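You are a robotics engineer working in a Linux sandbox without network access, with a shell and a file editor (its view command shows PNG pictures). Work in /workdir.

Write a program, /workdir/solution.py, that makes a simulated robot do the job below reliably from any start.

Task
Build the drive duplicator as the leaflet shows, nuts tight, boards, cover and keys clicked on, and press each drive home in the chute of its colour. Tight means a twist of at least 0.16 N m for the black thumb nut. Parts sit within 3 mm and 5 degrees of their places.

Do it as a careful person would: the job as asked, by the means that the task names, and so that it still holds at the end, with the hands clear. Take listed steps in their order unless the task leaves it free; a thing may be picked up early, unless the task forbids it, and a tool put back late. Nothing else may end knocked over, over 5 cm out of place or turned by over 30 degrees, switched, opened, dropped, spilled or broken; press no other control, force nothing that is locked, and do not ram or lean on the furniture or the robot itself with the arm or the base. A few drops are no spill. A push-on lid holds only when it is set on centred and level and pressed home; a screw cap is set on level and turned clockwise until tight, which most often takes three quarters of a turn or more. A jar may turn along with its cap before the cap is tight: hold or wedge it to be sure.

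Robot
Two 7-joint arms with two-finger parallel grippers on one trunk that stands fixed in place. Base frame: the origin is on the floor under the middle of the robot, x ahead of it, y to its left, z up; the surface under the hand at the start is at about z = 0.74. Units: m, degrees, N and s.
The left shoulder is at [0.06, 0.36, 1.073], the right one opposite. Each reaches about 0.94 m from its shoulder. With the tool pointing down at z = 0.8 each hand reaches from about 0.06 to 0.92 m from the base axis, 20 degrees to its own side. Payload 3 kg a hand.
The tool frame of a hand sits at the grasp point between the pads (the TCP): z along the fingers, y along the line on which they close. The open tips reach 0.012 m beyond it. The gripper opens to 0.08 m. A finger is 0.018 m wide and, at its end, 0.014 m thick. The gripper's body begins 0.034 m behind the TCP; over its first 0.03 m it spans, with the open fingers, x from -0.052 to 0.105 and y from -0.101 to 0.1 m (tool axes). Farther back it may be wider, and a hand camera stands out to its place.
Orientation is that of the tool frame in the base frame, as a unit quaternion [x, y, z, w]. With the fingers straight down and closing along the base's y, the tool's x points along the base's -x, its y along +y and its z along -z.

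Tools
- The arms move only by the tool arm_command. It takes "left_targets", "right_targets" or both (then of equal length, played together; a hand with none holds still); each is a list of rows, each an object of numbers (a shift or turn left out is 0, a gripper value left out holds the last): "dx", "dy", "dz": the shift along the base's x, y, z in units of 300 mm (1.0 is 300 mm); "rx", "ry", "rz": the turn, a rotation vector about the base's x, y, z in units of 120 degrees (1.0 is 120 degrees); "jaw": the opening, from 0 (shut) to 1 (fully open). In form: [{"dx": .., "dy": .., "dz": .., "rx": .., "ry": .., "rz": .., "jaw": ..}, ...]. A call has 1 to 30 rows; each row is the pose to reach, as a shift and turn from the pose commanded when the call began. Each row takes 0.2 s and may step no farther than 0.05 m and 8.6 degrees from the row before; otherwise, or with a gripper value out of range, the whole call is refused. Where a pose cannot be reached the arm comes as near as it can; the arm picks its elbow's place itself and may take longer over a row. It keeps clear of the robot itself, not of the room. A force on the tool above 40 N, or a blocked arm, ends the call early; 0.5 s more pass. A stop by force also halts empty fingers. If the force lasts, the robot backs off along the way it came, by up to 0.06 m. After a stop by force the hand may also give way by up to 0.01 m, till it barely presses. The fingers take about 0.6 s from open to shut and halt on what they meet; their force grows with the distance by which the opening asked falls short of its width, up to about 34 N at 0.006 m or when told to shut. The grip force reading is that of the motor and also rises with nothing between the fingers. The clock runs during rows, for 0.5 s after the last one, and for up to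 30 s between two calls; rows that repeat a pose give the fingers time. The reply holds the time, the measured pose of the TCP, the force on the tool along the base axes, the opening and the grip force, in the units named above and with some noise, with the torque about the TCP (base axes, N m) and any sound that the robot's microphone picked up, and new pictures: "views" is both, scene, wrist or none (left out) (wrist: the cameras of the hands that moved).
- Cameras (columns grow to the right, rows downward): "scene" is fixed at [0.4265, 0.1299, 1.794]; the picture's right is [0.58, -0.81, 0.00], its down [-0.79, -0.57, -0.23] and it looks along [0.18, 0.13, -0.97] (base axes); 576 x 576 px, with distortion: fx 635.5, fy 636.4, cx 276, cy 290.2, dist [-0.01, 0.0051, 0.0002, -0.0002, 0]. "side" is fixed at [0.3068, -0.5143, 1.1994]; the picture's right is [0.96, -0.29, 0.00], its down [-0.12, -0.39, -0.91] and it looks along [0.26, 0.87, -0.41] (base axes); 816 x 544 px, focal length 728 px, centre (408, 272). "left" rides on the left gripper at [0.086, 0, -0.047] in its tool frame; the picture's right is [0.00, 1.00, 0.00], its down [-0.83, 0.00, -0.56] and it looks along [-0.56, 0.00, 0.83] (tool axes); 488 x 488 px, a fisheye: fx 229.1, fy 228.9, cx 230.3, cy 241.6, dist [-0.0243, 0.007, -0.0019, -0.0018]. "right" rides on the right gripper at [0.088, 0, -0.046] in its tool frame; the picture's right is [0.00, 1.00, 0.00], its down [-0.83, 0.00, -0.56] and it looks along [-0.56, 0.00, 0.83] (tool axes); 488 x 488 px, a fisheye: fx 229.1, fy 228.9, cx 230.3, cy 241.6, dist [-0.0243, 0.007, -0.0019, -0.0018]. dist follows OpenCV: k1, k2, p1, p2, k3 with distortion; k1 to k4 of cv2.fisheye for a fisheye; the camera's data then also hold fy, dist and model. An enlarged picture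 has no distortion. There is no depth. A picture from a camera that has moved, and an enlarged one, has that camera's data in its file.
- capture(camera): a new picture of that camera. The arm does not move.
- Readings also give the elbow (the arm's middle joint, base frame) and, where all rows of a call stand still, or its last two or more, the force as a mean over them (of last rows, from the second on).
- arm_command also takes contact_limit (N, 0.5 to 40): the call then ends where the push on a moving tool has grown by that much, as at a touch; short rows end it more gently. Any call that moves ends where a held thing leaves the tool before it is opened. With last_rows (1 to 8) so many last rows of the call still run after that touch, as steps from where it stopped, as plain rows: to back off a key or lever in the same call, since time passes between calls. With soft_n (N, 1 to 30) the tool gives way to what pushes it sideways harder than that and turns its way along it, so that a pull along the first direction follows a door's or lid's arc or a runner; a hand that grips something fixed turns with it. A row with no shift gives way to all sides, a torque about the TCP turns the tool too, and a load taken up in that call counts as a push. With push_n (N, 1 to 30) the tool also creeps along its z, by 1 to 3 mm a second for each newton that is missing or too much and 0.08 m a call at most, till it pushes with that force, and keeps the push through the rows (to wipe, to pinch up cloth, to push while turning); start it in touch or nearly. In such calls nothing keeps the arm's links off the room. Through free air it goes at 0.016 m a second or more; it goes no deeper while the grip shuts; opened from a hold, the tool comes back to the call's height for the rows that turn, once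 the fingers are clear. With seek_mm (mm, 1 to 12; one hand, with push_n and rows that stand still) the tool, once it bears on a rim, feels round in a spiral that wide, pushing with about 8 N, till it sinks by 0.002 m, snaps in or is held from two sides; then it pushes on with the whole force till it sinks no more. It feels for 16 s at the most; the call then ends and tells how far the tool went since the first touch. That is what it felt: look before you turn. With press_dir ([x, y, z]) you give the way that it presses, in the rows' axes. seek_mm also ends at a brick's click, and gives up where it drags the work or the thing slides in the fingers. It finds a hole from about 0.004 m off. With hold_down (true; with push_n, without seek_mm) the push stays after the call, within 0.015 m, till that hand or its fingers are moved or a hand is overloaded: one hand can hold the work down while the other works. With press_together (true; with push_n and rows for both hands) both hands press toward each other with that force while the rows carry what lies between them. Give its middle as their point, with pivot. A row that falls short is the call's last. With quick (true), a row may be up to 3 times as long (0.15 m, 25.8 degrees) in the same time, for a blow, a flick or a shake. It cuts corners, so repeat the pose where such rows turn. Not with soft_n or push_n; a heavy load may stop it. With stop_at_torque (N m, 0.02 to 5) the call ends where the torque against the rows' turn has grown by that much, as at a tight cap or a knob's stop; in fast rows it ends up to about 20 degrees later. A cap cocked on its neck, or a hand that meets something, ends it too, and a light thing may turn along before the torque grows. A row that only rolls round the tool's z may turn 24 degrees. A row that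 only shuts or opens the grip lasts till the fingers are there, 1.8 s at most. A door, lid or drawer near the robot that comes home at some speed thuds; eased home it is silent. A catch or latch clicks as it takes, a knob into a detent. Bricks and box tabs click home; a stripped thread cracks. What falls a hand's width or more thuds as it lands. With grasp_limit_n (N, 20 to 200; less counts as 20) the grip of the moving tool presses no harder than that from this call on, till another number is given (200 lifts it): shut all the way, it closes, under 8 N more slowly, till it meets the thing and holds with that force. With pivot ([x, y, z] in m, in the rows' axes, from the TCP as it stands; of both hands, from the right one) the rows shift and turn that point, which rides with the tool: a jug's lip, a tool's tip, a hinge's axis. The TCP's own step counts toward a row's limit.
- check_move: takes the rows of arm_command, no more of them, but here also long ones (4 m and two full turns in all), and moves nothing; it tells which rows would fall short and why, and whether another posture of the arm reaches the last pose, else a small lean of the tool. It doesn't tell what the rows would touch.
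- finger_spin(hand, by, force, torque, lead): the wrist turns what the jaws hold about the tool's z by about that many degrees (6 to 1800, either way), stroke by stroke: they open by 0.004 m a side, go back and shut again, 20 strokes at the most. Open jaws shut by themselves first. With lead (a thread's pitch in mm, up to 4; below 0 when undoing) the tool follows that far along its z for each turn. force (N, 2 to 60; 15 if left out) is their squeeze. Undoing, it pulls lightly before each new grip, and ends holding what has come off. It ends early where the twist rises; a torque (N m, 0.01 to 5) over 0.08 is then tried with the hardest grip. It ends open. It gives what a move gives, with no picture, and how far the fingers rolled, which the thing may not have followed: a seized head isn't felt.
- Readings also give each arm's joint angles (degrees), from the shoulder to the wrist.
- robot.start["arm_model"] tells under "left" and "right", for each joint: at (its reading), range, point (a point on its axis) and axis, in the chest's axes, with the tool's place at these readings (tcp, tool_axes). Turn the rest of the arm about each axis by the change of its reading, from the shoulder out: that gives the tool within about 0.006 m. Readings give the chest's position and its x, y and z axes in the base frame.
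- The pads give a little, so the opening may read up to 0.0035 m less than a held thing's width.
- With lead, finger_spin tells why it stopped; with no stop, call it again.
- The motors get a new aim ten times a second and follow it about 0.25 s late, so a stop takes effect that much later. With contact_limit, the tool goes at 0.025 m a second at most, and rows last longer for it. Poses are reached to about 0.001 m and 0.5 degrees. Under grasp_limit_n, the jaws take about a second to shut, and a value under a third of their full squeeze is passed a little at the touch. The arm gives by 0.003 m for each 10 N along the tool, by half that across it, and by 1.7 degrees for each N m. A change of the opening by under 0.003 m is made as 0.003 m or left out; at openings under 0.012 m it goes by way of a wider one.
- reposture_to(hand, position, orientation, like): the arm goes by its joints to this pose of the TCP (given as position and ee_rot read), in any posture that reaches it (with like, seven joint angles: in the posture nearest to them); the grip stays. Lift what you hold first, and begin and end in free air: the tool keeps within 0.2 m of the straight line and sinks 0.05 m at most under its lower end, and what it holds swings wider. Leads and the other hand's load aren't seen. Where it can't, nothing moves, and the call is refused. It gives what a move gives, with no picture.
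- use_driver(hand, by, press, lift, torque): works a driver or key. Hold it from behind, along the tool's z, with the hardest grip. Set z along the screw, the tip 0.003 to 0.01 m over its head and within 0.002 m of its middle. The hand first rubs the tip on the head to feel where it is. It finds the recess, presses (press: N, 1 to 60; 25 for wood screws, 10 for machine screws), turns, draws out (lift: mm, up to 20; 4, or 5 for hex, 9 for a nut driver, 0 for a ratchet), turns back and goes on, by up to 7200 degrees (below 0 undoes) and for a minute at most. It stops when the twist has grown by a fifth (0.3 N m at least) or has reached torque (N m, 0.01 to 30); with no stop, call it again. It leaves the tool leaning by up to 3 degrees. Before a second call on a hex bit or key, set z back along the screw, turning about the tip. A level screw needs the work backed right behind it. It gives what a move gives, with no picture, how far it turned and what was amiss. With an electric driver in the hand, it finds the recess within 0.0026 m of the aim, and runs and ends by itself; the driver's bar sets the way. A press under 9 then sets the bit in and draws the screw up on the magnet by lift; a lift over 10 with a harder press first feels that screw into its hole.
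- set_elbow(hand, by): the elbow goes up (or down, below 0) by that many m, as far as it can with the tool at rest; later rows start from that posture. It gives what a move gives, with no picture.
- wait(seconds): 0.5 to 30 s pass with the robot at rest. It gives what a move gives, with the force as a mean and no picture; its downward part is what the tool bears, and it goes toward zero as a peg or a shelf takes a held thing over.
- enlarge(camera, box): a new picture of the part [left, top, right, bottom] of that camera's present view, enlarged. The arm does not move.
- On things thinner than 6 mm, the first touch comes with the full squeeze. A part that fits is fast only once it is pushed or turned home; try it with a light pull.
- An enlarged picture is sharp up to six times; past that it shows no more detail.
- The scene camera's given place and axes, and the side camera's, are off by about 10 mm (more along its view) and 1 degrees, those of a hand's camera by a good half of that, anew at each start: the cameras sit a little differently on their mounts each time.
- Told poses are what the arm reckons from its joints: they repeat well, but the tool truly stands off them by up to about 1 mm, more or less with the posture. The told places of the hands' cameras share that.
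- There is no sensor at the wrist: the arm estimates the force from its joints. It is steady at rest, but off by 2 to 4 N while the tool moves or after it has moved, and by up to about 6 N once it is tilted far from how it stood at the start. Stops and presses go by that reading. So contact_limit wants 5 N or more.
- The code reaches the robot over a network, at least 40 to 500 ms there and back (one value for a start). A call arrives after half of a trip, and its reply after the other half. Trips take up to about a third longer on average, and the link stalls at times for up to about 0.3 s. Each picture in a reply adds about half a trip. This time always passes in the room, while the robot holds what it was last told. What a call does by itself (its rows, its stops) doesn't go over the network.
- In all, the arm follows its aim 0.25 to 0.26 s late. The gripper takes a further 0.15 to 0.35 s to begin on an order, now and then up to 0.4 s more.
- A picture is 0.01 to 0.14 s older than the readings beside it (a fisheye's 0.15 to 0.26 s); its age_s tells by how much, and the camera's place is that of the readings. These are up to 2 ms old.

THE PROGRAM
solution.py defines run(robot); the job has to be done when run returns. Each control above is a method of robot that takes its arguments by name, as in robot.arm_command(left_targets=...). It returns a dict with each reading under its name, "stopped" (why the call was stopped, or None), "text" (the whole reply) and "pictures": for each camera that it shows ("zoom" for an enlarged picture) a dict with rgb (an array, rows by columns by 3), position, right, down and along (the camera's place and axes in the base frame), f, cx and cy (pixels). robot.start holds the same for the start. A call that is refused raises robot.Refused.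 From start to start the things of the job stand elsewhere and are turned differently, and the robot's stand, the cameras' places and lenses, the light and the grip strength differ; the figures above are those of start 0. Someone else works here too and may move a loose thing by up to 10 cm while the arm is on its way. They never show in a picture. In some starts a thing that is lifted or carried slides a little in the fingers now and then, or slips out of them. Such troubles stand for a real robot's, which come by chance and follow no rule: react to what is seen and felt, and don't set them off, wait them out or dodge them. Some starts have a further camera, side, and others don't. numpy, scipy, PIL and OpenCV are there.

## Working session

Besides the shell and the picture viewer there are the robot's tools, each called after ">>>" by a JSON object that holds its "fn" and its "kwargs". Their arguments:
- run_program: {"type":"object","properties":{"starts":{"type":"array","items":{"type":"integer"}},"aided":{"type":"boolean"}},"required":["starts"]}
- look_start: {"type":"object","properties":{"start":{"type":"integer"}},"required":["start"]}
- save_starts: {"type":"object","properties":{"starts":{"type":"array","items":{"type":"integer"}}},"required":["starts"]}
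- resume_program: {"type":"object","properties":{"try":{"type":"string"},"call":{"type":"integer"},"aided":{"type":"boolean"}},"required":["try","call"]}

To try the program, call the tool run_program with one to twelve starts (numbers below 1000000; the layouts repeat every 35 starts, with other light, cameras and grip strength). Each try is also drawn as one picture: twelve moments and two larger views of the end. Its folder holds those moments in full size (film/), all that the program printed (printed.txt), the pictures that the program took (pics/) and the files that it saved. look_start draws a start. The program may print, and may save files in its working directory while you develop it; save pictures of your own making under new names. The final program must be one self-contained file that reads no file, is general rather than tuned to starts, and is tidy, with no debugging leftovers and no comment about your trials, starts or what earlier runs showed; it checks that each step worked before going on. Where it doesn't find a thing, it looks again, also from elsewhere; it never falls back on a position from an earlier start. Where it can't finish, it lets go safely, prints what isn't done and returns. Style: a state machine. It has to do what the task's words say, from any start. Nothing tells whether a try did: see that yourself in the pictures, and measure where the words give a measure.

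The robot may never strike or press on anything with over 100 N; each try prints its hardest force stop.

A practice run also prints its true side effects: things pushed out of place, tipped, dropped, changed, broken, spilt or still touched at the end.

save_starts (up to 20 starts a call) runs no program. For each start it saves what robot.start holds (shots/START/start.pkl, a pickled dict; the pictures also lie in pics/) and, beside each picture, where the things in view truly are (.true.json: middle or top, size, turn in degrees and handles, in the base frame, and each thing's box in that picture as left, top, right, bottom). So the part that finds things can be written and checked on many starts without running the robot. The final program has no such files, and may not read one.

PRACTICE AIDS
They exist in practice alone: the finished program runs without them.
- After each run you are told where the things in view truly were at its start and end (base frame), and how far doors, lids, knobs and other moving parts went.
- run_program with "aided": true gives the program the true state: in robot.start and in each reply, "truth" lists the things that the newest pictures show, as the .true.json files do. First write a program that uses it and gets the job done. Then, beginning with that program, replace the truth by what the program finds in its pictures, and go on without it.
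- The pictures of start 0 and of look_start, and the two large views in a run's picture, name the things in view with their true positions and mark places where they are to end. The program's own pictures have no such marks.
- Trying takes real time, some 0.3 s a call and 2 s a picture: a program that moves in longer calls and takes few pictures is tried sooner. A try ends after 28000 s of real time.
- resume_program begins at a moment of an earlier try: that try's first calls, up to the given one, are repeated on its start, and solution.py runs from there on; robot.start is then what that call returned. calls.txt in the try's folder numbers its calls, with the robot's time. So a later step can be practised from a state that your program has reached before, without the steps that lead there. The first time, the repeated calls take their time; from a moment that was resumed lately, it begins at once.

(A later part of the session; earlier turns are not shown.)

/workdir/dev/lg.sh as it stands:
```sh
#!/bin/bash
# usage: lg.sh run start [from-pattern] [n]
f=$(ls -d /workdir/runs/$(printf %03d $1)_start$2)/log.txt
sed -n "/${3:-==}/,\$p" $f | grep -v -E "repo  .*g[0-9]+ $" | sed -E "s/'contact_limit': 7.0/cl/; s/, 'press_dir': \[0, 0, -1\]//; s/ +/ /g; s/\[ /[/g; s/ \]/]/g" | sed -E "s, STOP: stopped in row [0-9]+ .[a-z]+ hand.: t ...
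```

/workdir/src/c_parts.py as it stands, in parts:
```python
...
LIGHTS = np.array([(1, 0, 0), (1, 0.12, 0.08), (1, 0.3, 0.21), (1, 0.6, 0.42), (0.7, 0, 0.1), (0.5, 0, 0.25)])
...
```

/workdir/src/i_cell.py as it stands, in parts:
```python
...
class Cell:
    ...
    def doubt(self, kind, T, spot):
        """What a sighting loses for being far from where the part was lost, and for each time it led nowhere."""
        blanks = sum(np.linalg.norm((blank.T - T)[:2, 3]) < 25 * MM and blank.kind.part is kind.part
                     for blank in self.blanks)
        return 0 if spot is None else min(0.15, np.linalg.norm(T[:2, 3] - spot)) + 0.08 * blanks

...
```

```bash
cd /workdir; ps aux | grep "dev/full.py" | head; sed -n '405,418p' runs/032_start35/calls.txt; ls shots | tr '\n' ' '
```

```text
agent    23912  0.0  0.0   4324  2668 ?        S    23:06   0:00 grep dev/full.py
405 545.2 s reposture_to
406 546.7 s arm_command
407 547.0 s enlarge
408 547.4 s enlarge
409 548.6 s arm_command
410 552.1 s arm_command
411 553.8 s arm_command
412 555.2 s arm_command
413 556.6 s wait
414 557.8 s arm_command
415 559.0 s wait
416 562.1 s reposture_to
417 565.4 s reposture_to
418 566.9 s arm_command
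```

```bash
cd /workdir; cat src/j_job.py
```

```text
# ---------------------------------------------------------------- the job, state by state

PUSHES = (28.0, 35.0)
ON_TABLE = (6, 6, 1.0, 0.2, 0.2, 6)
MOST_SETBACKS = 10
SWING, TIGHT, FEWEST_STROKES, MOST_STROKES = 68, 0.3, 39, 60


def measure(views, shape, T, screens, reach):
    """The pose of a shape that rests within reach mm of T, and its share of edges found."""
    poses = [T @ place(yaw=yaw) for yaw in np.arange(-(reach // 3), reach // 3 + 1) * 1.5]
    poses = sweep(views, shape, poses, lattice(np.eye(3)[:2], reach, 0.8), screens, 2)
    return best_fit(views, shape, poses, (6, 6, 1.5, 2, 2, 6) if shape is DRIVE else ON_TABLE, screens=screens)


def along_sight(view, shape, T, wanted, normal=None):
    """The pose T, shifted along the line of sight to where it is nearest to the pose wanted (in the direction normal).

    One camera tells a small part's distance only roughly. If T is far from wanted, it stays as it is."""
    middle = apply(T, shape.middle)
    sight, miss = unit(middle - view.T[:3, 3]), apply(wanted, shape.middle) - middle
    normal, leeway = (sight, 1.5 * MM) if normal is None else (normal, 5 * MM)
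    shift = sight * (miss @ normal) / (sight @ normal)
    return shifted(T, shift) if np.linalg.norm(shift) < 5 * MM and np.linalg.norm(miss - shift) < leeway else T


def measure_askew(hand, views):
    """Finds how far a part that was gripped askew has lined up with the pads."""
    shape, grip, tool = hand.thing.kind.shape, hand.grip, views[0].tool
    holds = [hand.hold] + [inv(blend(grip.first, grip.T, share)) for share in np.linspace(0, 1, 13)]
    poses = sweep(views, shape, [tool @ hold for hold in holds], lattice(tool[:3, :2].T, 4, 0.8))
    hand.hold = inv(tool) @ best_fit(views, shape, poses, (2, 2, 2, 2, 2, 2))[0]


def measure_hold(hand, views, screens=()):
    """Finds how the part sits in the fingers: as before, unless it has slid. Gives its share of edges found."""
    shape, tool = hand.thing.kind.shape, views[0].tool
    pads, own = tool @ place(z=7), place(z=-7) @ hand.hold
    sights = [(view, shape, lambda x, _: pads @ twist(x) @ own) for view in views]
    across, upright = tool[:3, :2].T, [tool[:3, 0], UP]
    fine = np.linspace(-3, 3, 1 + 2 * math.ceil(np.linalg.norm(own[:3, 3]) / 0.02))

    def fits(x, tilts, shifts, spread):
        poses = sweep(views, shape, [pads @ twist(x) @ pose(R=rot_y(tilt)) @ own for tilt in tilts], shifts, screens)
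        return [adjust(sights, untwist(inv(pads) @ T @ inv(own)), spread, (1.2, 0.8, 0.5, 0.4), screens) for T in poses]

    def best(found):
        return max(found, key=lambda fitted: fitted[1] - np.abs(fitted[0]) @ (0.01, 0.03, 0.015, 0.01, 0.005, 0.01))

    x, support = best(fits(np.zeros(6), fine, lattice(across, 2.5, 0.5), (2, 1, 0.25, 1, 2, 2)))
    if support < 0.75 or abs(x[0]) > 2 or shape is DRIVE:
        loose = (2, 1, 5, 2, 10, 3)
        found = [(x, support + 0.03)] + fits(np.zeros(6), range(-24, 25, 3), lattice(upright, 7, 0.7), loose)
        for _ in range(2):
            found += fits(best(found)[0], fine, lattice(upright, 3, 0.5), loose)
        x, support = best(found)
    T = pads @ twist(x) @ own
    hand.hold = inv(tool) @ along_sight(views[0], shape, T, pads @ pose(R=twist(x)[:3, :3]) @ own)
    return support


def turned_round(hand, views):
    """Whether a held drive faces the other way than was thought. If so, the hold and the grip are put right."""
    same, other = copy.copy(hand), copy.copy(hand)
    other.hold = hand.hold @ place(yaw=180)
    if measure_hold(other, views) < measure_hold(same, views) + 0.04:
        return False
    hand.hold = other.hold
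    hand.grip = min(DRIVE_GRIPS, key=lambda grip: np.linalg.norm((grip.T - inv(other.hold)) * (1, 1, 1, 25)))
    return True


class Job:
    """The state machine. Each state is a method that gives the next one; a Trouble leads to recover."""

    def __init__(self, robot):
        self.cell = Cell(robot)
        self.plan, self.seat, self.hand, self.thing = None, None, None, None
        self.setbacks, self.trouble, self.attempts, self.faults = 0, None, 0, []

    def run(self):
        state = self.survey
        while state and self.setbacks <= MOST_SETBACKS + 3:
            try:
                state = state()
            except Exception as trouble:
                self.setbacks += 1
                self.trouble = trouble if self.setbacks <= MOST_SETBACKS + 1 else self.trouble
                state = self.recover
        if state:
            self.let_go()
        for fault in self.faults:
            print("Not right:", fault)
        if self.open_seats():
            print("Stopped:", self.trouble)
            print("Not done:", ", ".join(seat.name for step in self.open_seats() for seat in step))

    # ---- helpers

    def open_seats(self):
        filled = [thing.seat for thing in self.cell.seated()]
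        return [step for step in ([seat for seat in step if seat not in filled] for step in LEAFLET) if step]

    def home(self):
        """The pose that the part has when it is right home."""
        seat = self.cell.base.T @ self.seat.T
        return min((seat @ place(yaw=turn) for turn in self.seat.kind.turns),
                   key=lambda T: angle_between(T, self.plan.goal))

    def height(self):
        """How far the part in the hand is above the place to which it should slide freely."""
        return (self.hand.pose @ self.hand.hold - self.home())[2, 3] - self.seat.rest

    def release(self, gap):
        hand = self.hand
        hand.move(max(hand.width, hand.grip.width) + gap, rest=1)
        hand.thing = None
        hand.move(hand.aim @ place(z=-4), step=4 * MM)
        hand.lift(HOVER)

    def look_at_load(self):
        hand = self.hand
        hand.settle()
        if hand.width < hand.grip.width - 2.5 * MM:
            raise Trouble(f"the {self.thing.kind.name} has slipped out of the fingers")
        return hand.look(apply(hand.pose @ hand.hold, self.thing.kind.shape.corners), 10 * MM)

    def look_at_base(self, assembly):
        near = apply(self.cell.base.T, assembly.point)
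        return self.hand.look(near[np.linalg.norm((near - self.home()[:3, 3])[:, :2], axis=1) < 0.11], 5 * MM)

    def find_base(self, views, assembly, screens):
        """Corrects the base's pose from these pictures. Gives whether it was found."""
        base = self.cell.base
        for reach, enough, enough_in_place in ((4, 0.6, 0.6), (15, 0.48, 0.36)):
            T, support = measure(views, assembly, grounded(assembly, base.T), screens, reach)
            self.report("base", T, support)
            if support > (enough_in_place if alike(BASE, T, base.T, 2 * MM, 1) else enough):
                self.cell.move_base(T)
                self.hand.levels.append(T[2, 3])
                return True
        return False

    def mend(self, fault):
        """A part that is not right gets picked up and fitted anew, unless it is fast. Then the fault is only noted."""
        if not (self.hand.clicks or self.thing.kind is NUT or self.thing.kind.shape is DRIVE):
            raise Trouble(fault)
        self.faults.append(fault)
        return self.accept

    # ---- states

    def survey(self):
        self.cell.survey()
        return self.choose

    def choose(self):
        """Picks the next move from the leaflet's first open step."""
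        self.hand, self.thing, self.attempts = None, None, 0
        if not self.open_seats() or self.setbacks > MOST_SETBACKS:
            return self.finish
        seats = self.open_seats()[0]
        self.plan, self.seat = self.cell.plan(seats)
        if not self.plan:
            for thing in self.cell.wanted(seats):
                self.cell.forget(thing)
            raise Trouble(f"no way was found to fit the {seats[0].name}")
        self.hand, self.thing = self.plan.hand, self.plan.thing
        return self.sight

    def sight(self):
        """Looks at the part from just above it."""
        plan, hand, thing = self.plan, self.hand, self.thing
        shape, screens = thing.kind.shape, self.cell.screens(thing)
        self.cell.go_over(hand, shifted(plan.start @ plan.grip.first, HOVER * UP), plan.first)
        hand.move(plan.grip.opening, rest=1)
        views = hand.look(apply(thing.T, shape.corners), 12 * MM)
        T, support = measure(views, shape, thing.T if thing.perched else grounded(shape, thing.T), screens, 12)
        self.report("sight", T, support, likeness(views, thing.kind, T))
        if support < 0.5:
            raise Trouble(f"the {thing.kind.name} is not where it was")
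        if shape is not DRIVE:
            level = thing.T[2, 3] if thing.perched else np.median(hand.levels)
            T = along_sight(views[0], shape, T, shifted(T, (level - T[2, 3]) * UP), UP)
        if thing.kind.round:
            T = pose(T[:3, 3], thing.T[:3, :3])
        self.report("level", T)
        plan.start, thing.T = T @ inv(thing.T) @ plan.start, T
        return self.pick

    def pick(self):
        hand, thing, grip = self.hand, self.thing, self.plan.grip
        goal = self.plan.start @ grip.first
        if hand.descend(goal, self.plan.start[:3, :3] @ grip.axis) and hand.pose[2, 3] > goal[2, 3] + 1.5 * MM:
            raise Trouble(f"the fingers met something on their way down to the {thing.kind.name}")
        hand.move(0, rest=1)
        if not max(0.5 * MM, grip.width - 4 * MM) < hand.width < grip.widest + 2 * MM:
            raise Trouble(f"the fingers did not get hold of the {thing.kind.name}")
        hand.thing, hand.grip, hand.hold, thing.perched = thing, grip, inv(grip.T), False
        if hand.lift(HOVER):
            raise Trouble(f"the {thing.kind.name} did not come up")
        if grip.askew:
            measure_askew(hand, self.look_at_load())
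            self.report("gauge", hand.pose @ hand.hold, untwist(hand.hold @ hand.grip.T))
        return self.carry

    def carry(self):
        plan = self.plan
        self.cell.go_over(self.hand, shifted(plan.goal @ inv(self.hand.hold), plan.rise * UP), plan.last)
        return self.align if self.seat else self.set_down

    def set_down(self):
        """Puts the part on a free spot, from where it can be gripped anew."""
        hand, goal = self.hand, self.plan.goal
        measure_hold(hand, self.look_at_load())
        self.report("down", hand.pose @ hand.hold, untwist(hand.hold @ hand.grip.T))
        hand.descend(shifted(goal @ inv(hand.hold), -2 * MM * UP))
        self.thing.T, self.thing.relays = goal, self.thing.relays + 1
        self.release(10 * MM)
        if self.thing.kind in LIES:
            raise Trouble(f"the {self.thing.kind.name} had fallen over")
        return self.choose

    def align(self):
        """Brings the part over its seat, seeing both in the same pictures."""
        hand, shape, assembly = self.hand, self.thing.kind.shape, self.cell.assembly()
        if shape is DRIVE and not self.attempts and turned_round(hand, self.look_at_load()):
            raise Trouble(f"the {self.thing.kind.name} is held the wrong way round")
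        for _ in range(4):
            views = self.look_at_load() + self.look_at_base(assembly)
            own = measure_hold(hand, views, [(assembly, self.cell.base.T, 0)])
            held = views[0].tool @ hand.hold
            found = self.find_base(views, assembly, [(shape, held, MM)])
            self.report("align", held, own, self.support, untwist(hand.hold @ hand.grip.T))
            if own < 0.3:
                raise Trouble(f"the {self.thing.kind.name} does not sit right in the fingers")
            if not found:
                raise Trouble("the base is not where it was")
            over = shifted(self.home(), (self.seat.entry + 5 * MM) * UP)
            if hand.descend(over @ inv(hand.hold)):
                hand.lift(8 * MM)
            elif np.linalg.norm((over - held)[:3, 3] * (1, 1, 0.05)) < 2 * MM and angle_between(over, held) < 2:
                break
        return self.insert

    def insert(self):
        """Lowers the part into its seat. If it comes to bear too high, it is aligned anew, then felt into place."""
        hand, seat = self.hand, self.seat
        hand.clicks, self.attempts = 0, self.attempts + 1
        hand.descend(shifted(self.home() @ inv(hand.hold), (seat.rest - 2 * MM) * UP))
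        hand.settle()
        self.report("touch", hand.pose @ hand.hold, self.height() / MM)
        leeway = 8 * MM if seat.kind.shape is DRIVE else 2.5 * MM
        if self.height() > leeway and self.attempts > (seat.kind is COVER):
            hand.feel()
            self.report("seek", hand.pose @ hand.hold, self.height() / MM)
        if self.height() < leeway:
            return self.tighten if seat.kind is NUT else self.seat_part
        hand.lift(max(5 * MM, seat.entry - seat.rest + 8 * MM - self.height()))
        if self.attempts > 2:
            raise Trouble(f"the {seat.name} did not go into its place")
        return self.align

    def seat_part(self):
        """Clicks the part on if the fingers hold it near its middle, and lets go."""
        hand, kind = self.hand, self.thing.kind
        if kind.presses and kind.shape is not DRIVE and abs(hand.grip.T[0, 3]) < 0.04:
            hand.push(PUSHES[0])
            self.report("push", hand.pose @ hand.hold, self.height() / MM)
        self.thing.T, self.thing.perched = self.home(), True
        self.release(RELEASE + MM)
        return self.press if kind.presses and not hand.clicks else self.inspect

    def press(self):
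        """Presses on the part's middle with the fingertips until it clicks."""
        thing = self.thing
        ways = self.cell.approaches(thing, shifted(thing.T, self.seat.rest * UP), 20 * MM, grips=thing.kind.presses)
        plan = cheapest(thing, ways, ways)
        if not plan:
            raise Trouble(f"no way was found to press the {self.seat.name} home")
        hand, goal = plan.hand, plan.goal @ plan.grip.T
        self.cell.go_over(hand, shifted(goal, 20 * MM * UP), plan.last)
        self.hand, hand.clicks = hand, 0
        hand.move(plan.grip.width, rest=1)
        for force in PUSHES:
            if not hand.clicks:
                hand.descend(shifted(goal, -8 * MM * UP))
                hand.settle()
                self.report("tips", thing.T, (hand.pose - goal)[2, 3] / MM)
                if hand.pose[2, 3] > goal[2, 3] + 2.5 * MM and thing.kind.shape is not DRIVE:
                    hand.feel()
                hand.push(force)
                self.report("press", thing.T, (hand.pose - goal)[2, 3] / MM)
                hand.move(shifted(goal, 8 * MM * UP))
        hand.lift(HOVER)
        hand.move(OPEN / 2)
        return self.inspect if hand.clicks else self.mend(f"the {self.seat.name} did not click home")

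    def tighten(self):
        """Runs the nut down in strokes that keep the fingers off the chutes, until the twist ends most of them.

        The strokes differ a little, so that the fingers meet the nut's ribs in different ways."""
        hand, tight = self.hand, []
        end, loose = shifted(hand.aim @ place(yaw=SWING / 2), -5 * MM * UP), hand.grip.width + 5 * MM
        hand.move(shifted(end, 5 * MM * UP), loose, turn=10)
        hand.thing, self.thing.T = None, self.home()
        while len(tight) < FEWEST_STROKES or sum(tight[-5:]) < 4:
            if len(tight) == MOST_STROKES:
                self.faults.append(f"the {self.seat.name} did not come tight")
                break
            tight.append(hand.twist(end, SWING - 7 * (len(tight) % 3), loose, TIGHT))
            self.spin(tight, end)
        hand.move(end @ place(yaw=-SWING / 2), turn=17)
        hand.lift(HOVER)
        return self.inspect

    def inspect(self):
        """Sees whether the part sits in its place, if need be from other sides too."""
        cell, thing, hand = self.cell, self.thing, self.hand
        shape, rest = thing.kind.shape, cell.assembly()
        tilt = 0.2 if shape is DRIVE else 2
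        for attempt in range(3):
            hand.settle()
            views = hand.look(apply(thing.T, shape.corners), 12 * MM) + self.look_at_base(rest)
            self.find_base(views, rest, [(shape, thing.T, MM)])
            T, support = fit(views, shape, self.home(), (3, 3, 3, tilt, tilt, 3), screens=[(rest, cell.base.T, 0)])
            self.report("inspect", T, support, untwist(inv(self.home()) @ T))
            if support > 0.5 and alike(thing.kind, T, self.home(), 2.8 * MM, 4.5):
                return self.accept
            postures = cell.viewpoints(hand, apply(thing.T, shape.high * UP), 0.2, -15, 0)
            if postures and attempt < 2:
                cell.travel(hand, postures[attempt * len(postures) // 2])
        return self.mend(f"the {self.seat.name} does not sit in its place")

    def accept(self):
        self.thing.T, self.thing.seat, self.setbacks = self.home(), self.seat, 0
        return self.choose

    def recover(self):
        """Gets the hands clear, looks at the table anew, and puts down what is held."""
        cell = self.cell
        if not cell.surveyed:
            return self.survey
        if self.hand:
            cell.mishaps.append(self.hand.pose)
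        for hand in cell.hands:
            hand.settle()
            hand.aim = hand.pose
            if hand.thing and hand.width < hand.grip.width - 2.5 * MM:
                hand.thing = None
            if hand.pose[2, 3] < TABLE + 0.25:
                if not hand.thing and hand.jaw < hand.width - MM:
                    hand.move(hand.width + 6 * MM, rest=1)
                hand.lift(HOVER)
        thing = self.thing
        if thing in cell.loose() and not (thing.perched and cell.examine(thing)):
            cell.forget(thing)
        cell.refresh((self.hand.pose if self.hand else cell.base.T)[:2, 3], self.setbacks % 3 == 0)
        return self.put_aside if self.hand and self.hand.thing else self.choose

    def put_aside(self):
        hand, thing = self.hand, self.thing
        for places in self.cell.free_places(thing):
            way = Approach(hand, [hand.grip], places, self.cell.obstacles(thing), 20 * MM, False, [])
            self.plan, self.seat = cheapest(thing, [way], [way]), None
            if self.plan:
                return self.carry
        raise Trouble(f"no room was found to put the {thing.kind.name} down")

    def let_go(self):
        """The last resort: sets down what is held right where the hand is, and draws the hands up."""
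        for hand in self.cell.hands:
            with contextlib.suppress(Trouble):
                if hand.thing:
                    hand.lift(TABLE - (hand.pose @ hand.hold)[2, 3], contact_limit=TOUCH)
                hand.move(hand.width + 8 * MM, rest=1)
                hand.lift(max(0, TABLE + 0.25 - hand.pose[2, 3]))

    def finish(self):
        for hand in self.cell.hands:
            self.cell.park(hand)


def run(robot):
    Job(robot).run()
```

>>> {"fn": "resume_program", "kwargs": {"try": "032_start35", "call": 413, "aided": true}}

```text
start 35: the program ran to its end; ended at 986 s after 293 calls; force stops 0; side effects: none; picture: runs/034_start35/film.png
truly, at the start (base frame, m): duplicator base middle [0.637, 0.275, 0.759], turned -87.0 degrees; orange drive chute middle [0.751, 0.283, 0.766], turned -90.0 degrees; teal drive chute middle [0.825, 0.225, 0.766], turned -85.0 degrees; clamp bar middle [0.414, 0.524, 0.747], turned 52.0 degrees; clamp bar middle [0.467, 0.417, 0.747], turned 78.0 degrees; connector board middle [0.458, 0.033, 0.747], turned 11.0 degrees; target drive middle [0.674, 0.072, 0.817], turned -119.0 degrees; connector board middle [0.565, -0.017, 0.747], turned -179.0 degrees; source drive middle [0.719, 0.047, 0.817], turned -119.0 degrees; black thumb nut middle [0.832, 0.089, 0.746], turned -109.0 degrees; black thumb nut middle [0.453, 0.143, 0.746], turned 93.0 degrees; switch board middle [0.844, 0.598, 0.751], turned 48.0 degrees; display module middle [0.449, 0.277, 0.748], turned 18.0 degrees; switch cover middle [0.596, 0.556, 0.748], turned 84.0 degrees; white key cap middle [0.529, 0.225, 0.746], turned 67.0 degrees; red key cap middle [0.688, 0.42, 0.746], turned -158.0 degrees
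truly, at the end (base frame, m): duplicator base middle [0.637, 0.275, 0.759], turned -87.0 degrees; orange drive chute middle [0.642, 0.276, 0.776], turned -87.0 degrees; teal drive chute middle [0.686, 0.278, 0.776], turned 94.0 degrees; clamp bar middle [0.414, 0.524, 0.747], turned 52.0 degrees; clamp bar middle [0.467, 0.417, 0.747], turned 78.0 degrees; connector board middle [0.686, 0.278, 0.757], turned -87.0 degrees; target drive middle [0.674, 0.072, 0.817], turned -119.0 degrees; connector board middle [0.642, 0.276, 0.757], turned -87.0 degrees; source drive middle [0.719, 0.047, 0.817], turned -119.0 degrees; black thumb nut middle [0.832, 0.089, 0.746], turned -109.0 degrees; black thumb nut middle [0.453, 0.143, 0.746], turned 93.0 degrees; switch board middle [0.844, 0.598, 0.751], turned 48.0 degrees; display module middle [0.449, 0.277, 0.748], turned 18.0 degrees; switch cover middle [0.596, 0.556, 0.748], turned 84.0 degrees; white key cap middle [0.529, 0.225, 0.746], turned 67.0 degrees; red key cap middle [0.688, 0.42, 0.746], turned -158.0 degrees
```

```bash
cd /workdir; dev/lg.sh 34 35 "" 70 170; cat /tmp/f0 /tmp/f1
```

```text
== teal chute/L0 -> spot left cost 33.02 w 5.80 at [-42. 74. 25.] z [-0. -0.21 -0.98] askew 23 call 43 pic 23 t 445
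 #45 645.9 l arm_ [813. 305.3 820.3] F [2. -1.6 2.1] w23.1 g0 
 sight 0.82 0.97 te [-1.1 0.1 -0.4] y-90.0 foot0.0
 level te [-1.3 0.8 0.] y-90.0 foot0.0 inB [54.4 196.4 0.] y-3.0
 #47 647.3 l arm_ [813.4 303.6 820.2] F [2.4 -0.7 0.9] w23.1 g0 
 #48 650.8 l arm_ {cl} [813.1 303.1 765.1] F [3.9 -3. -0.2] w23.1 g0 
 #49 652.2 l arm_ [813.2 303.1 764.9] F [3.2 -2.9 0.7] w5.9 g34 
 #50 653.3 l arm_ [813.4 302.9 819.7] F [2.5 -2.5 -2.3] w5.9 g34 
 gauge [-0.29 0.07 0.45 0.64 0.29 0.64] te [-2.4 1.4 -8.6] y-90.9 foot51.0 inB [43.6 221. 51.] y17.0
 down [0.58 0.3 -1.68 0.41 -13.23 0.11] te [0. 0.5 -23.] y-89.6 foot17.0 inB [262. -198. 17.] y88.0
 #59 668.0 l arm_ [380.9 -22.8 785.9] F [0.9 -1.7 0.9] w5.9 g34 
 #60 670.0 l arm_ {cl} [381.2 -22.7 763.7] F [2.2 -1.8 2.7] w5.9 g33 
 #61 672.3 l arm_ [381.1 -22.9 763.7] F [2.8 -2.3 -0.4] w16.1 g0 
 #62 673.5 l arm_ [381.4 -23. 766.1] F [3.2 -2.1 -0.2] w16.1 g0 
 #63 674.8 l arm_ [381.2 -22.2 820.8] F [2.3 -1. 0.4] w16.1 g0 
!! TROUBLE in set_down : the teal chute had fallen over
 #65 677.1 l arm_ [381.5 -22.2 876.2] F [1.4 -1. 0.6] w16.1 g0 
 #98 719.6 l arm_ [482.1 -50.5 957.] F [1.6 0.1 0.] w80.1 g0 
 #102 726.2 l arm_ [462.6 57.1 957.] F [2.6 -1.6 2.2] w80.1 g0 
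 #106 733.3 l arm_ [408.4 -37.7 957.1] F [1.4 -0.7 0.9] w80.1 g0 
!! examine teal chute/L0 [453. 19.] 46 -> True teal chute/L0 z-0.1 t0 y90 true [(90, 0.0, 17)] 25s
!! after recover: [('teal drive chute', [455, 0, 757], 0.0, 90)] missing []
== teal chute/L0 -> spot right cost 5.88 w 4.00 at [9. 53. 20.] z [-0.74 0. -0.67] askew 0 call 108 pic 49 t 549
 #114 756.3 r arm_ [402.6 27.5 815.] F [2.8 -0.6 -1.1] w14.3 g0 
 sight 0.93 0.79 te [1.3 -1.1 1.3] y-89.8 foot0.0
 level te [1.8 -1.1 0.] y-89.8 foot0.0 inB [265.1 -196.1 0.] y87.0
 #117 758.6 r arm_ [401.3 87.8 814.9] F [2.3 0.7 0.1] w14.3 g0 
 #118 763.5 r arm_ {cl} [401.3 28.3 761.5] F [4.5 1.4 -1.3] w14.3 g0 
 #119 765.0 r arm_ [401.2 28.6 761.7] F [4.5 1.6 -1.] w3.3 g34 
 #120 767.0 r arm_ [401.4 28.4 817.5] F [4.2 1.9 -2.7] w3.3 g34 
 down [-0.05 0.24 0.17 -0.49 -0.17 0.28] te [-1.5 0.5 -45.8] y-89.3 foot18.0 inB [245.1 -196.1 18.] y177.0
 #128 779.2 r arm_ [459.5 -33. 814.8] F [-0.2 -0.3 -1.6] w3.3 g34 
 #129 781.4 r arm_ {cl} [460.7 -33.1 795.4] F [1.9 1.1 0.4] w3.3 g34 CONTACT
 #130 783.0 r arm_ [459.7 -32.7 795.4] F [2.3 0.8 0.7] w14.3 g0 
 #131 783.9 r arm_ [462. -33.5 797.8] F [2.8 0.4 -1.] w14.3 g0 
 #132 785.2 r arm_ [462.3 -33.6 853.6] F [0.4 1.7 0.] w14.3 g0 
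!! TROUBLE in set_down : the teal chute had fallen over
 #135 788.9 r arm_ [461.7 -33.4 908.9] F [2.3 0.9 -3.3] w14.3 g0 
 #138 796.0 r arm_ [537.3 39.8 1065.8] F [3.6 1.4 -1.7] w79.4 g0 
 #245 915.6 l arm_ [501.1 -16.5 964.8] F [1.6 -2. 1.5] w80.1 g0 
 #249 922.5 l arm_ [446.6 78.3 964.7] F [2. -1.4 -0.6] w80.1 g0 
 #253 929.6 l arm_ [428.2 -29.4 965.1] F [1.9 0.3 -2.] w80.1 g0 
!! examine teal chute [457. 21.] 133 -> True teal chute z0.8 t0 y90 true [(0, 90.0, 26)] 32s
!! after recover: [('teal drive chute', [458, 21, 766], 90.0, 0)] missing []
== teal chute -> teal chute left cost 0.79 w 4.00 at [0. 16. 50.] z [0. 0. -1.] askew 0 call 255 pic 136 t 750
 #257 943.6 l arm_ [474.4 20.4 845.7] F [1.8 -1.3 1.1] w14.1 g0 
 sight 1.00 0.91 te [-1.6 -0.4 -0.5] y0.3 foot0.0
 level te [-1.5 -0.1 0.] y0.3 foot0.0 inB [244.3 -192. 0.] y177.0
 #260 945.5 l arm_ [474.4 20.4 845.7] F [2. -1.4 1.] w14.1 g0 
 #261 949.1 l arm_ {cl} [473.8 19.5 789.8] F [0.8 -1.7 0.3] w14.1 g0 
 #262 950.7 l arm_ [473.8 19.6 789.9] F [0.5 -1.8 0.3] w3.3 g34 
 #263 951.8 l arm_ [474.1 19.8 845.9] F [2.6 -0.6 -0.3] w3.3 g34 
 align 0.99 0.86 [0.21 0.05 0.25 0.08 -0.04 0.09] te [-1.4 -0.2 -0.1] y-0.1 foot76.0 base te [-0.7 -1.1 -0.7] y-0.3 foot0.0
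 #272 961.9 l arm_ [701.6 278.9 865.5] F [3.5 -1.4 -0.5] w3.3 g35 
 #273 965.1 l arm_ {cl} [701.5 279.7 821.] F [3.7 -2.4 0.5] w3.3 g34 
 align 0.99 0.94 [0.22 -0.02 0.24 0.12 -0.03 0.1] te [-0.7 -0.2 0.1] y-0.1 foot31.0 base te [-0.6 -1.1 -0.2] y-0.3 foot0.0
 #279 969.3 l arm_ [701.1 278.5 821.] F [3.5 -2. 0.3] w3.3 g34 
 #280 970.3 l arm_ {cl} [701.1 278.6 821.] F [3.5 -2. 0.4] w3.3 g34 
 #281 971.2 l arm_ [701.2 278.6 821.] F [3.5 -2. 0.3] w3.3 g34 
 #282 973.2 l arm_ {cl} [701.4 278.3 799.8] F [2.8 -5.5 1.3] w3.3 g34 
 touch -0.69 te [0.2 0.6 0.5] y0.4 foot10.0 inB [-0.4 49.1 10.] y-179.0
 #284 976.0 l arm_ [701.1 278.4 798.3] F [1.6 0. 1.] w8.6 g0 
 #285 976.9 l arm_ [700.8 278.5 802.5] F [0.6 -0.3 0.2] w8.6 g0 
 #286 978.0 l arm_ [700.5 278.5 856.7] F [1.6 -0.5 -1.1] w8.6 g0 
 inspect 0.98 [-0.43 0.14 0.43 0.04 0.25 0.26] te [-0.8 -1.1 -1.] y0.4 foot10.0 inB [-0.4 49.1 10.] y-179.0
    17 ['OFF thumb nut [  1. -10.   0.] 128']
17 surveyed 72s
20 surveyed 83s
40 surveyed 80s
13 surveyed 78s
31 surveyed 78s
34 surveyed 100s
35 surveyed 115s
9 surveyed 91s
11 surveyed 92s
15 surveyed 99s
10 surveyed 76s
12 surveyed 76s
14 surveyed 83s
16 surveyed 81s
18 surveyed 81s
21 surveyed 105s
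23 surveyed 99s
25 surveyed 89s
27 surveyed 99s
28 surveyed 103s
```

View /workdir/runs/034_start35/film.png

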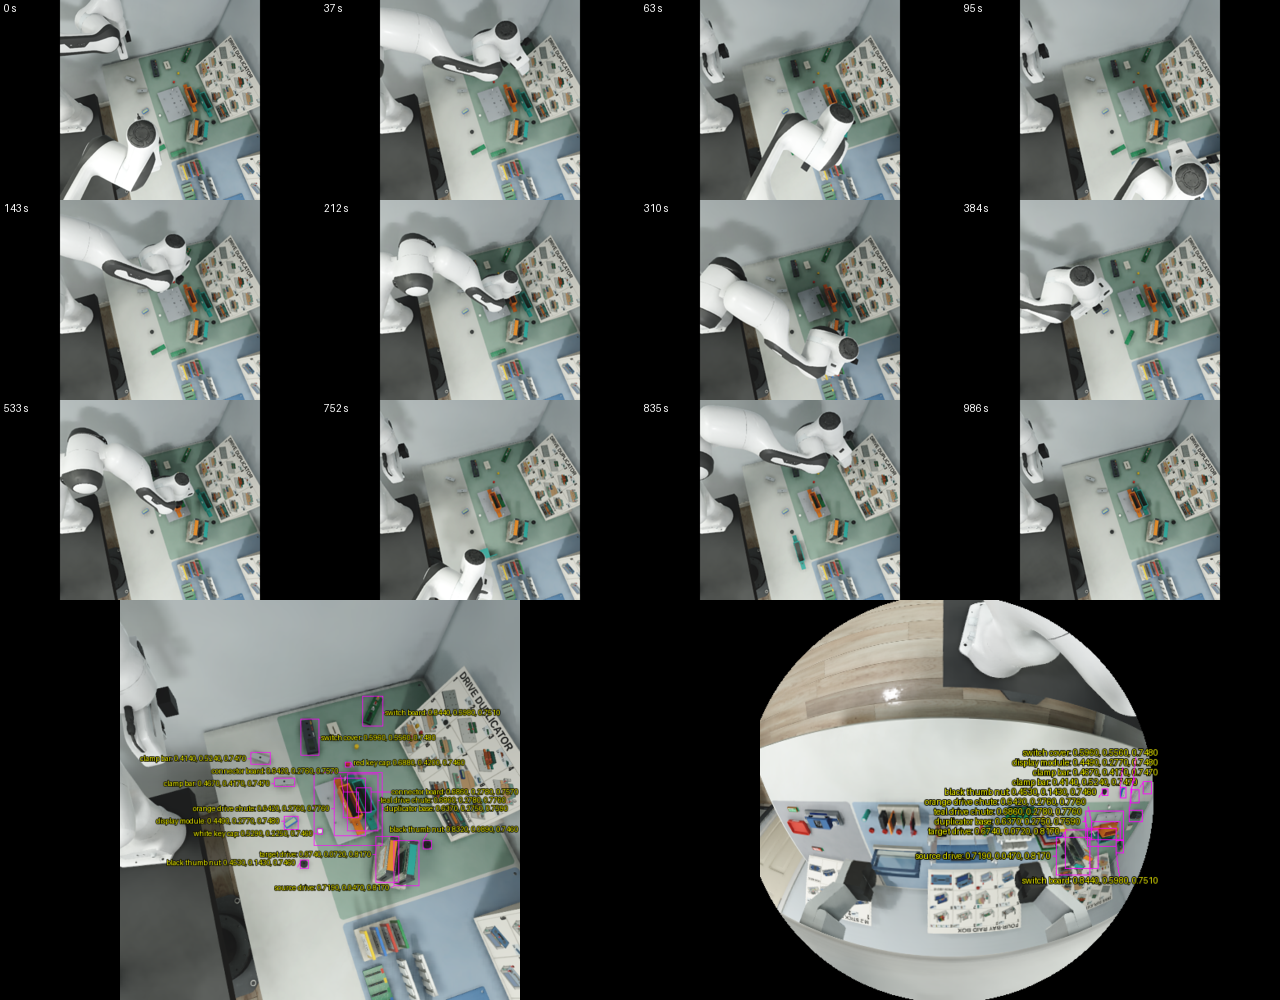

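```bash
cd /workdir
cp -r src src_034; while pgrep -f "dev/full.py s" >/dev/null; do sleep 10; done; cat /tmp/f0 /tmp/f1 | grep -v surveyed
```

```text
Still running in the background as job /tmp/bash_jobs.1000/0594cf063a24 (pid 24099).
```

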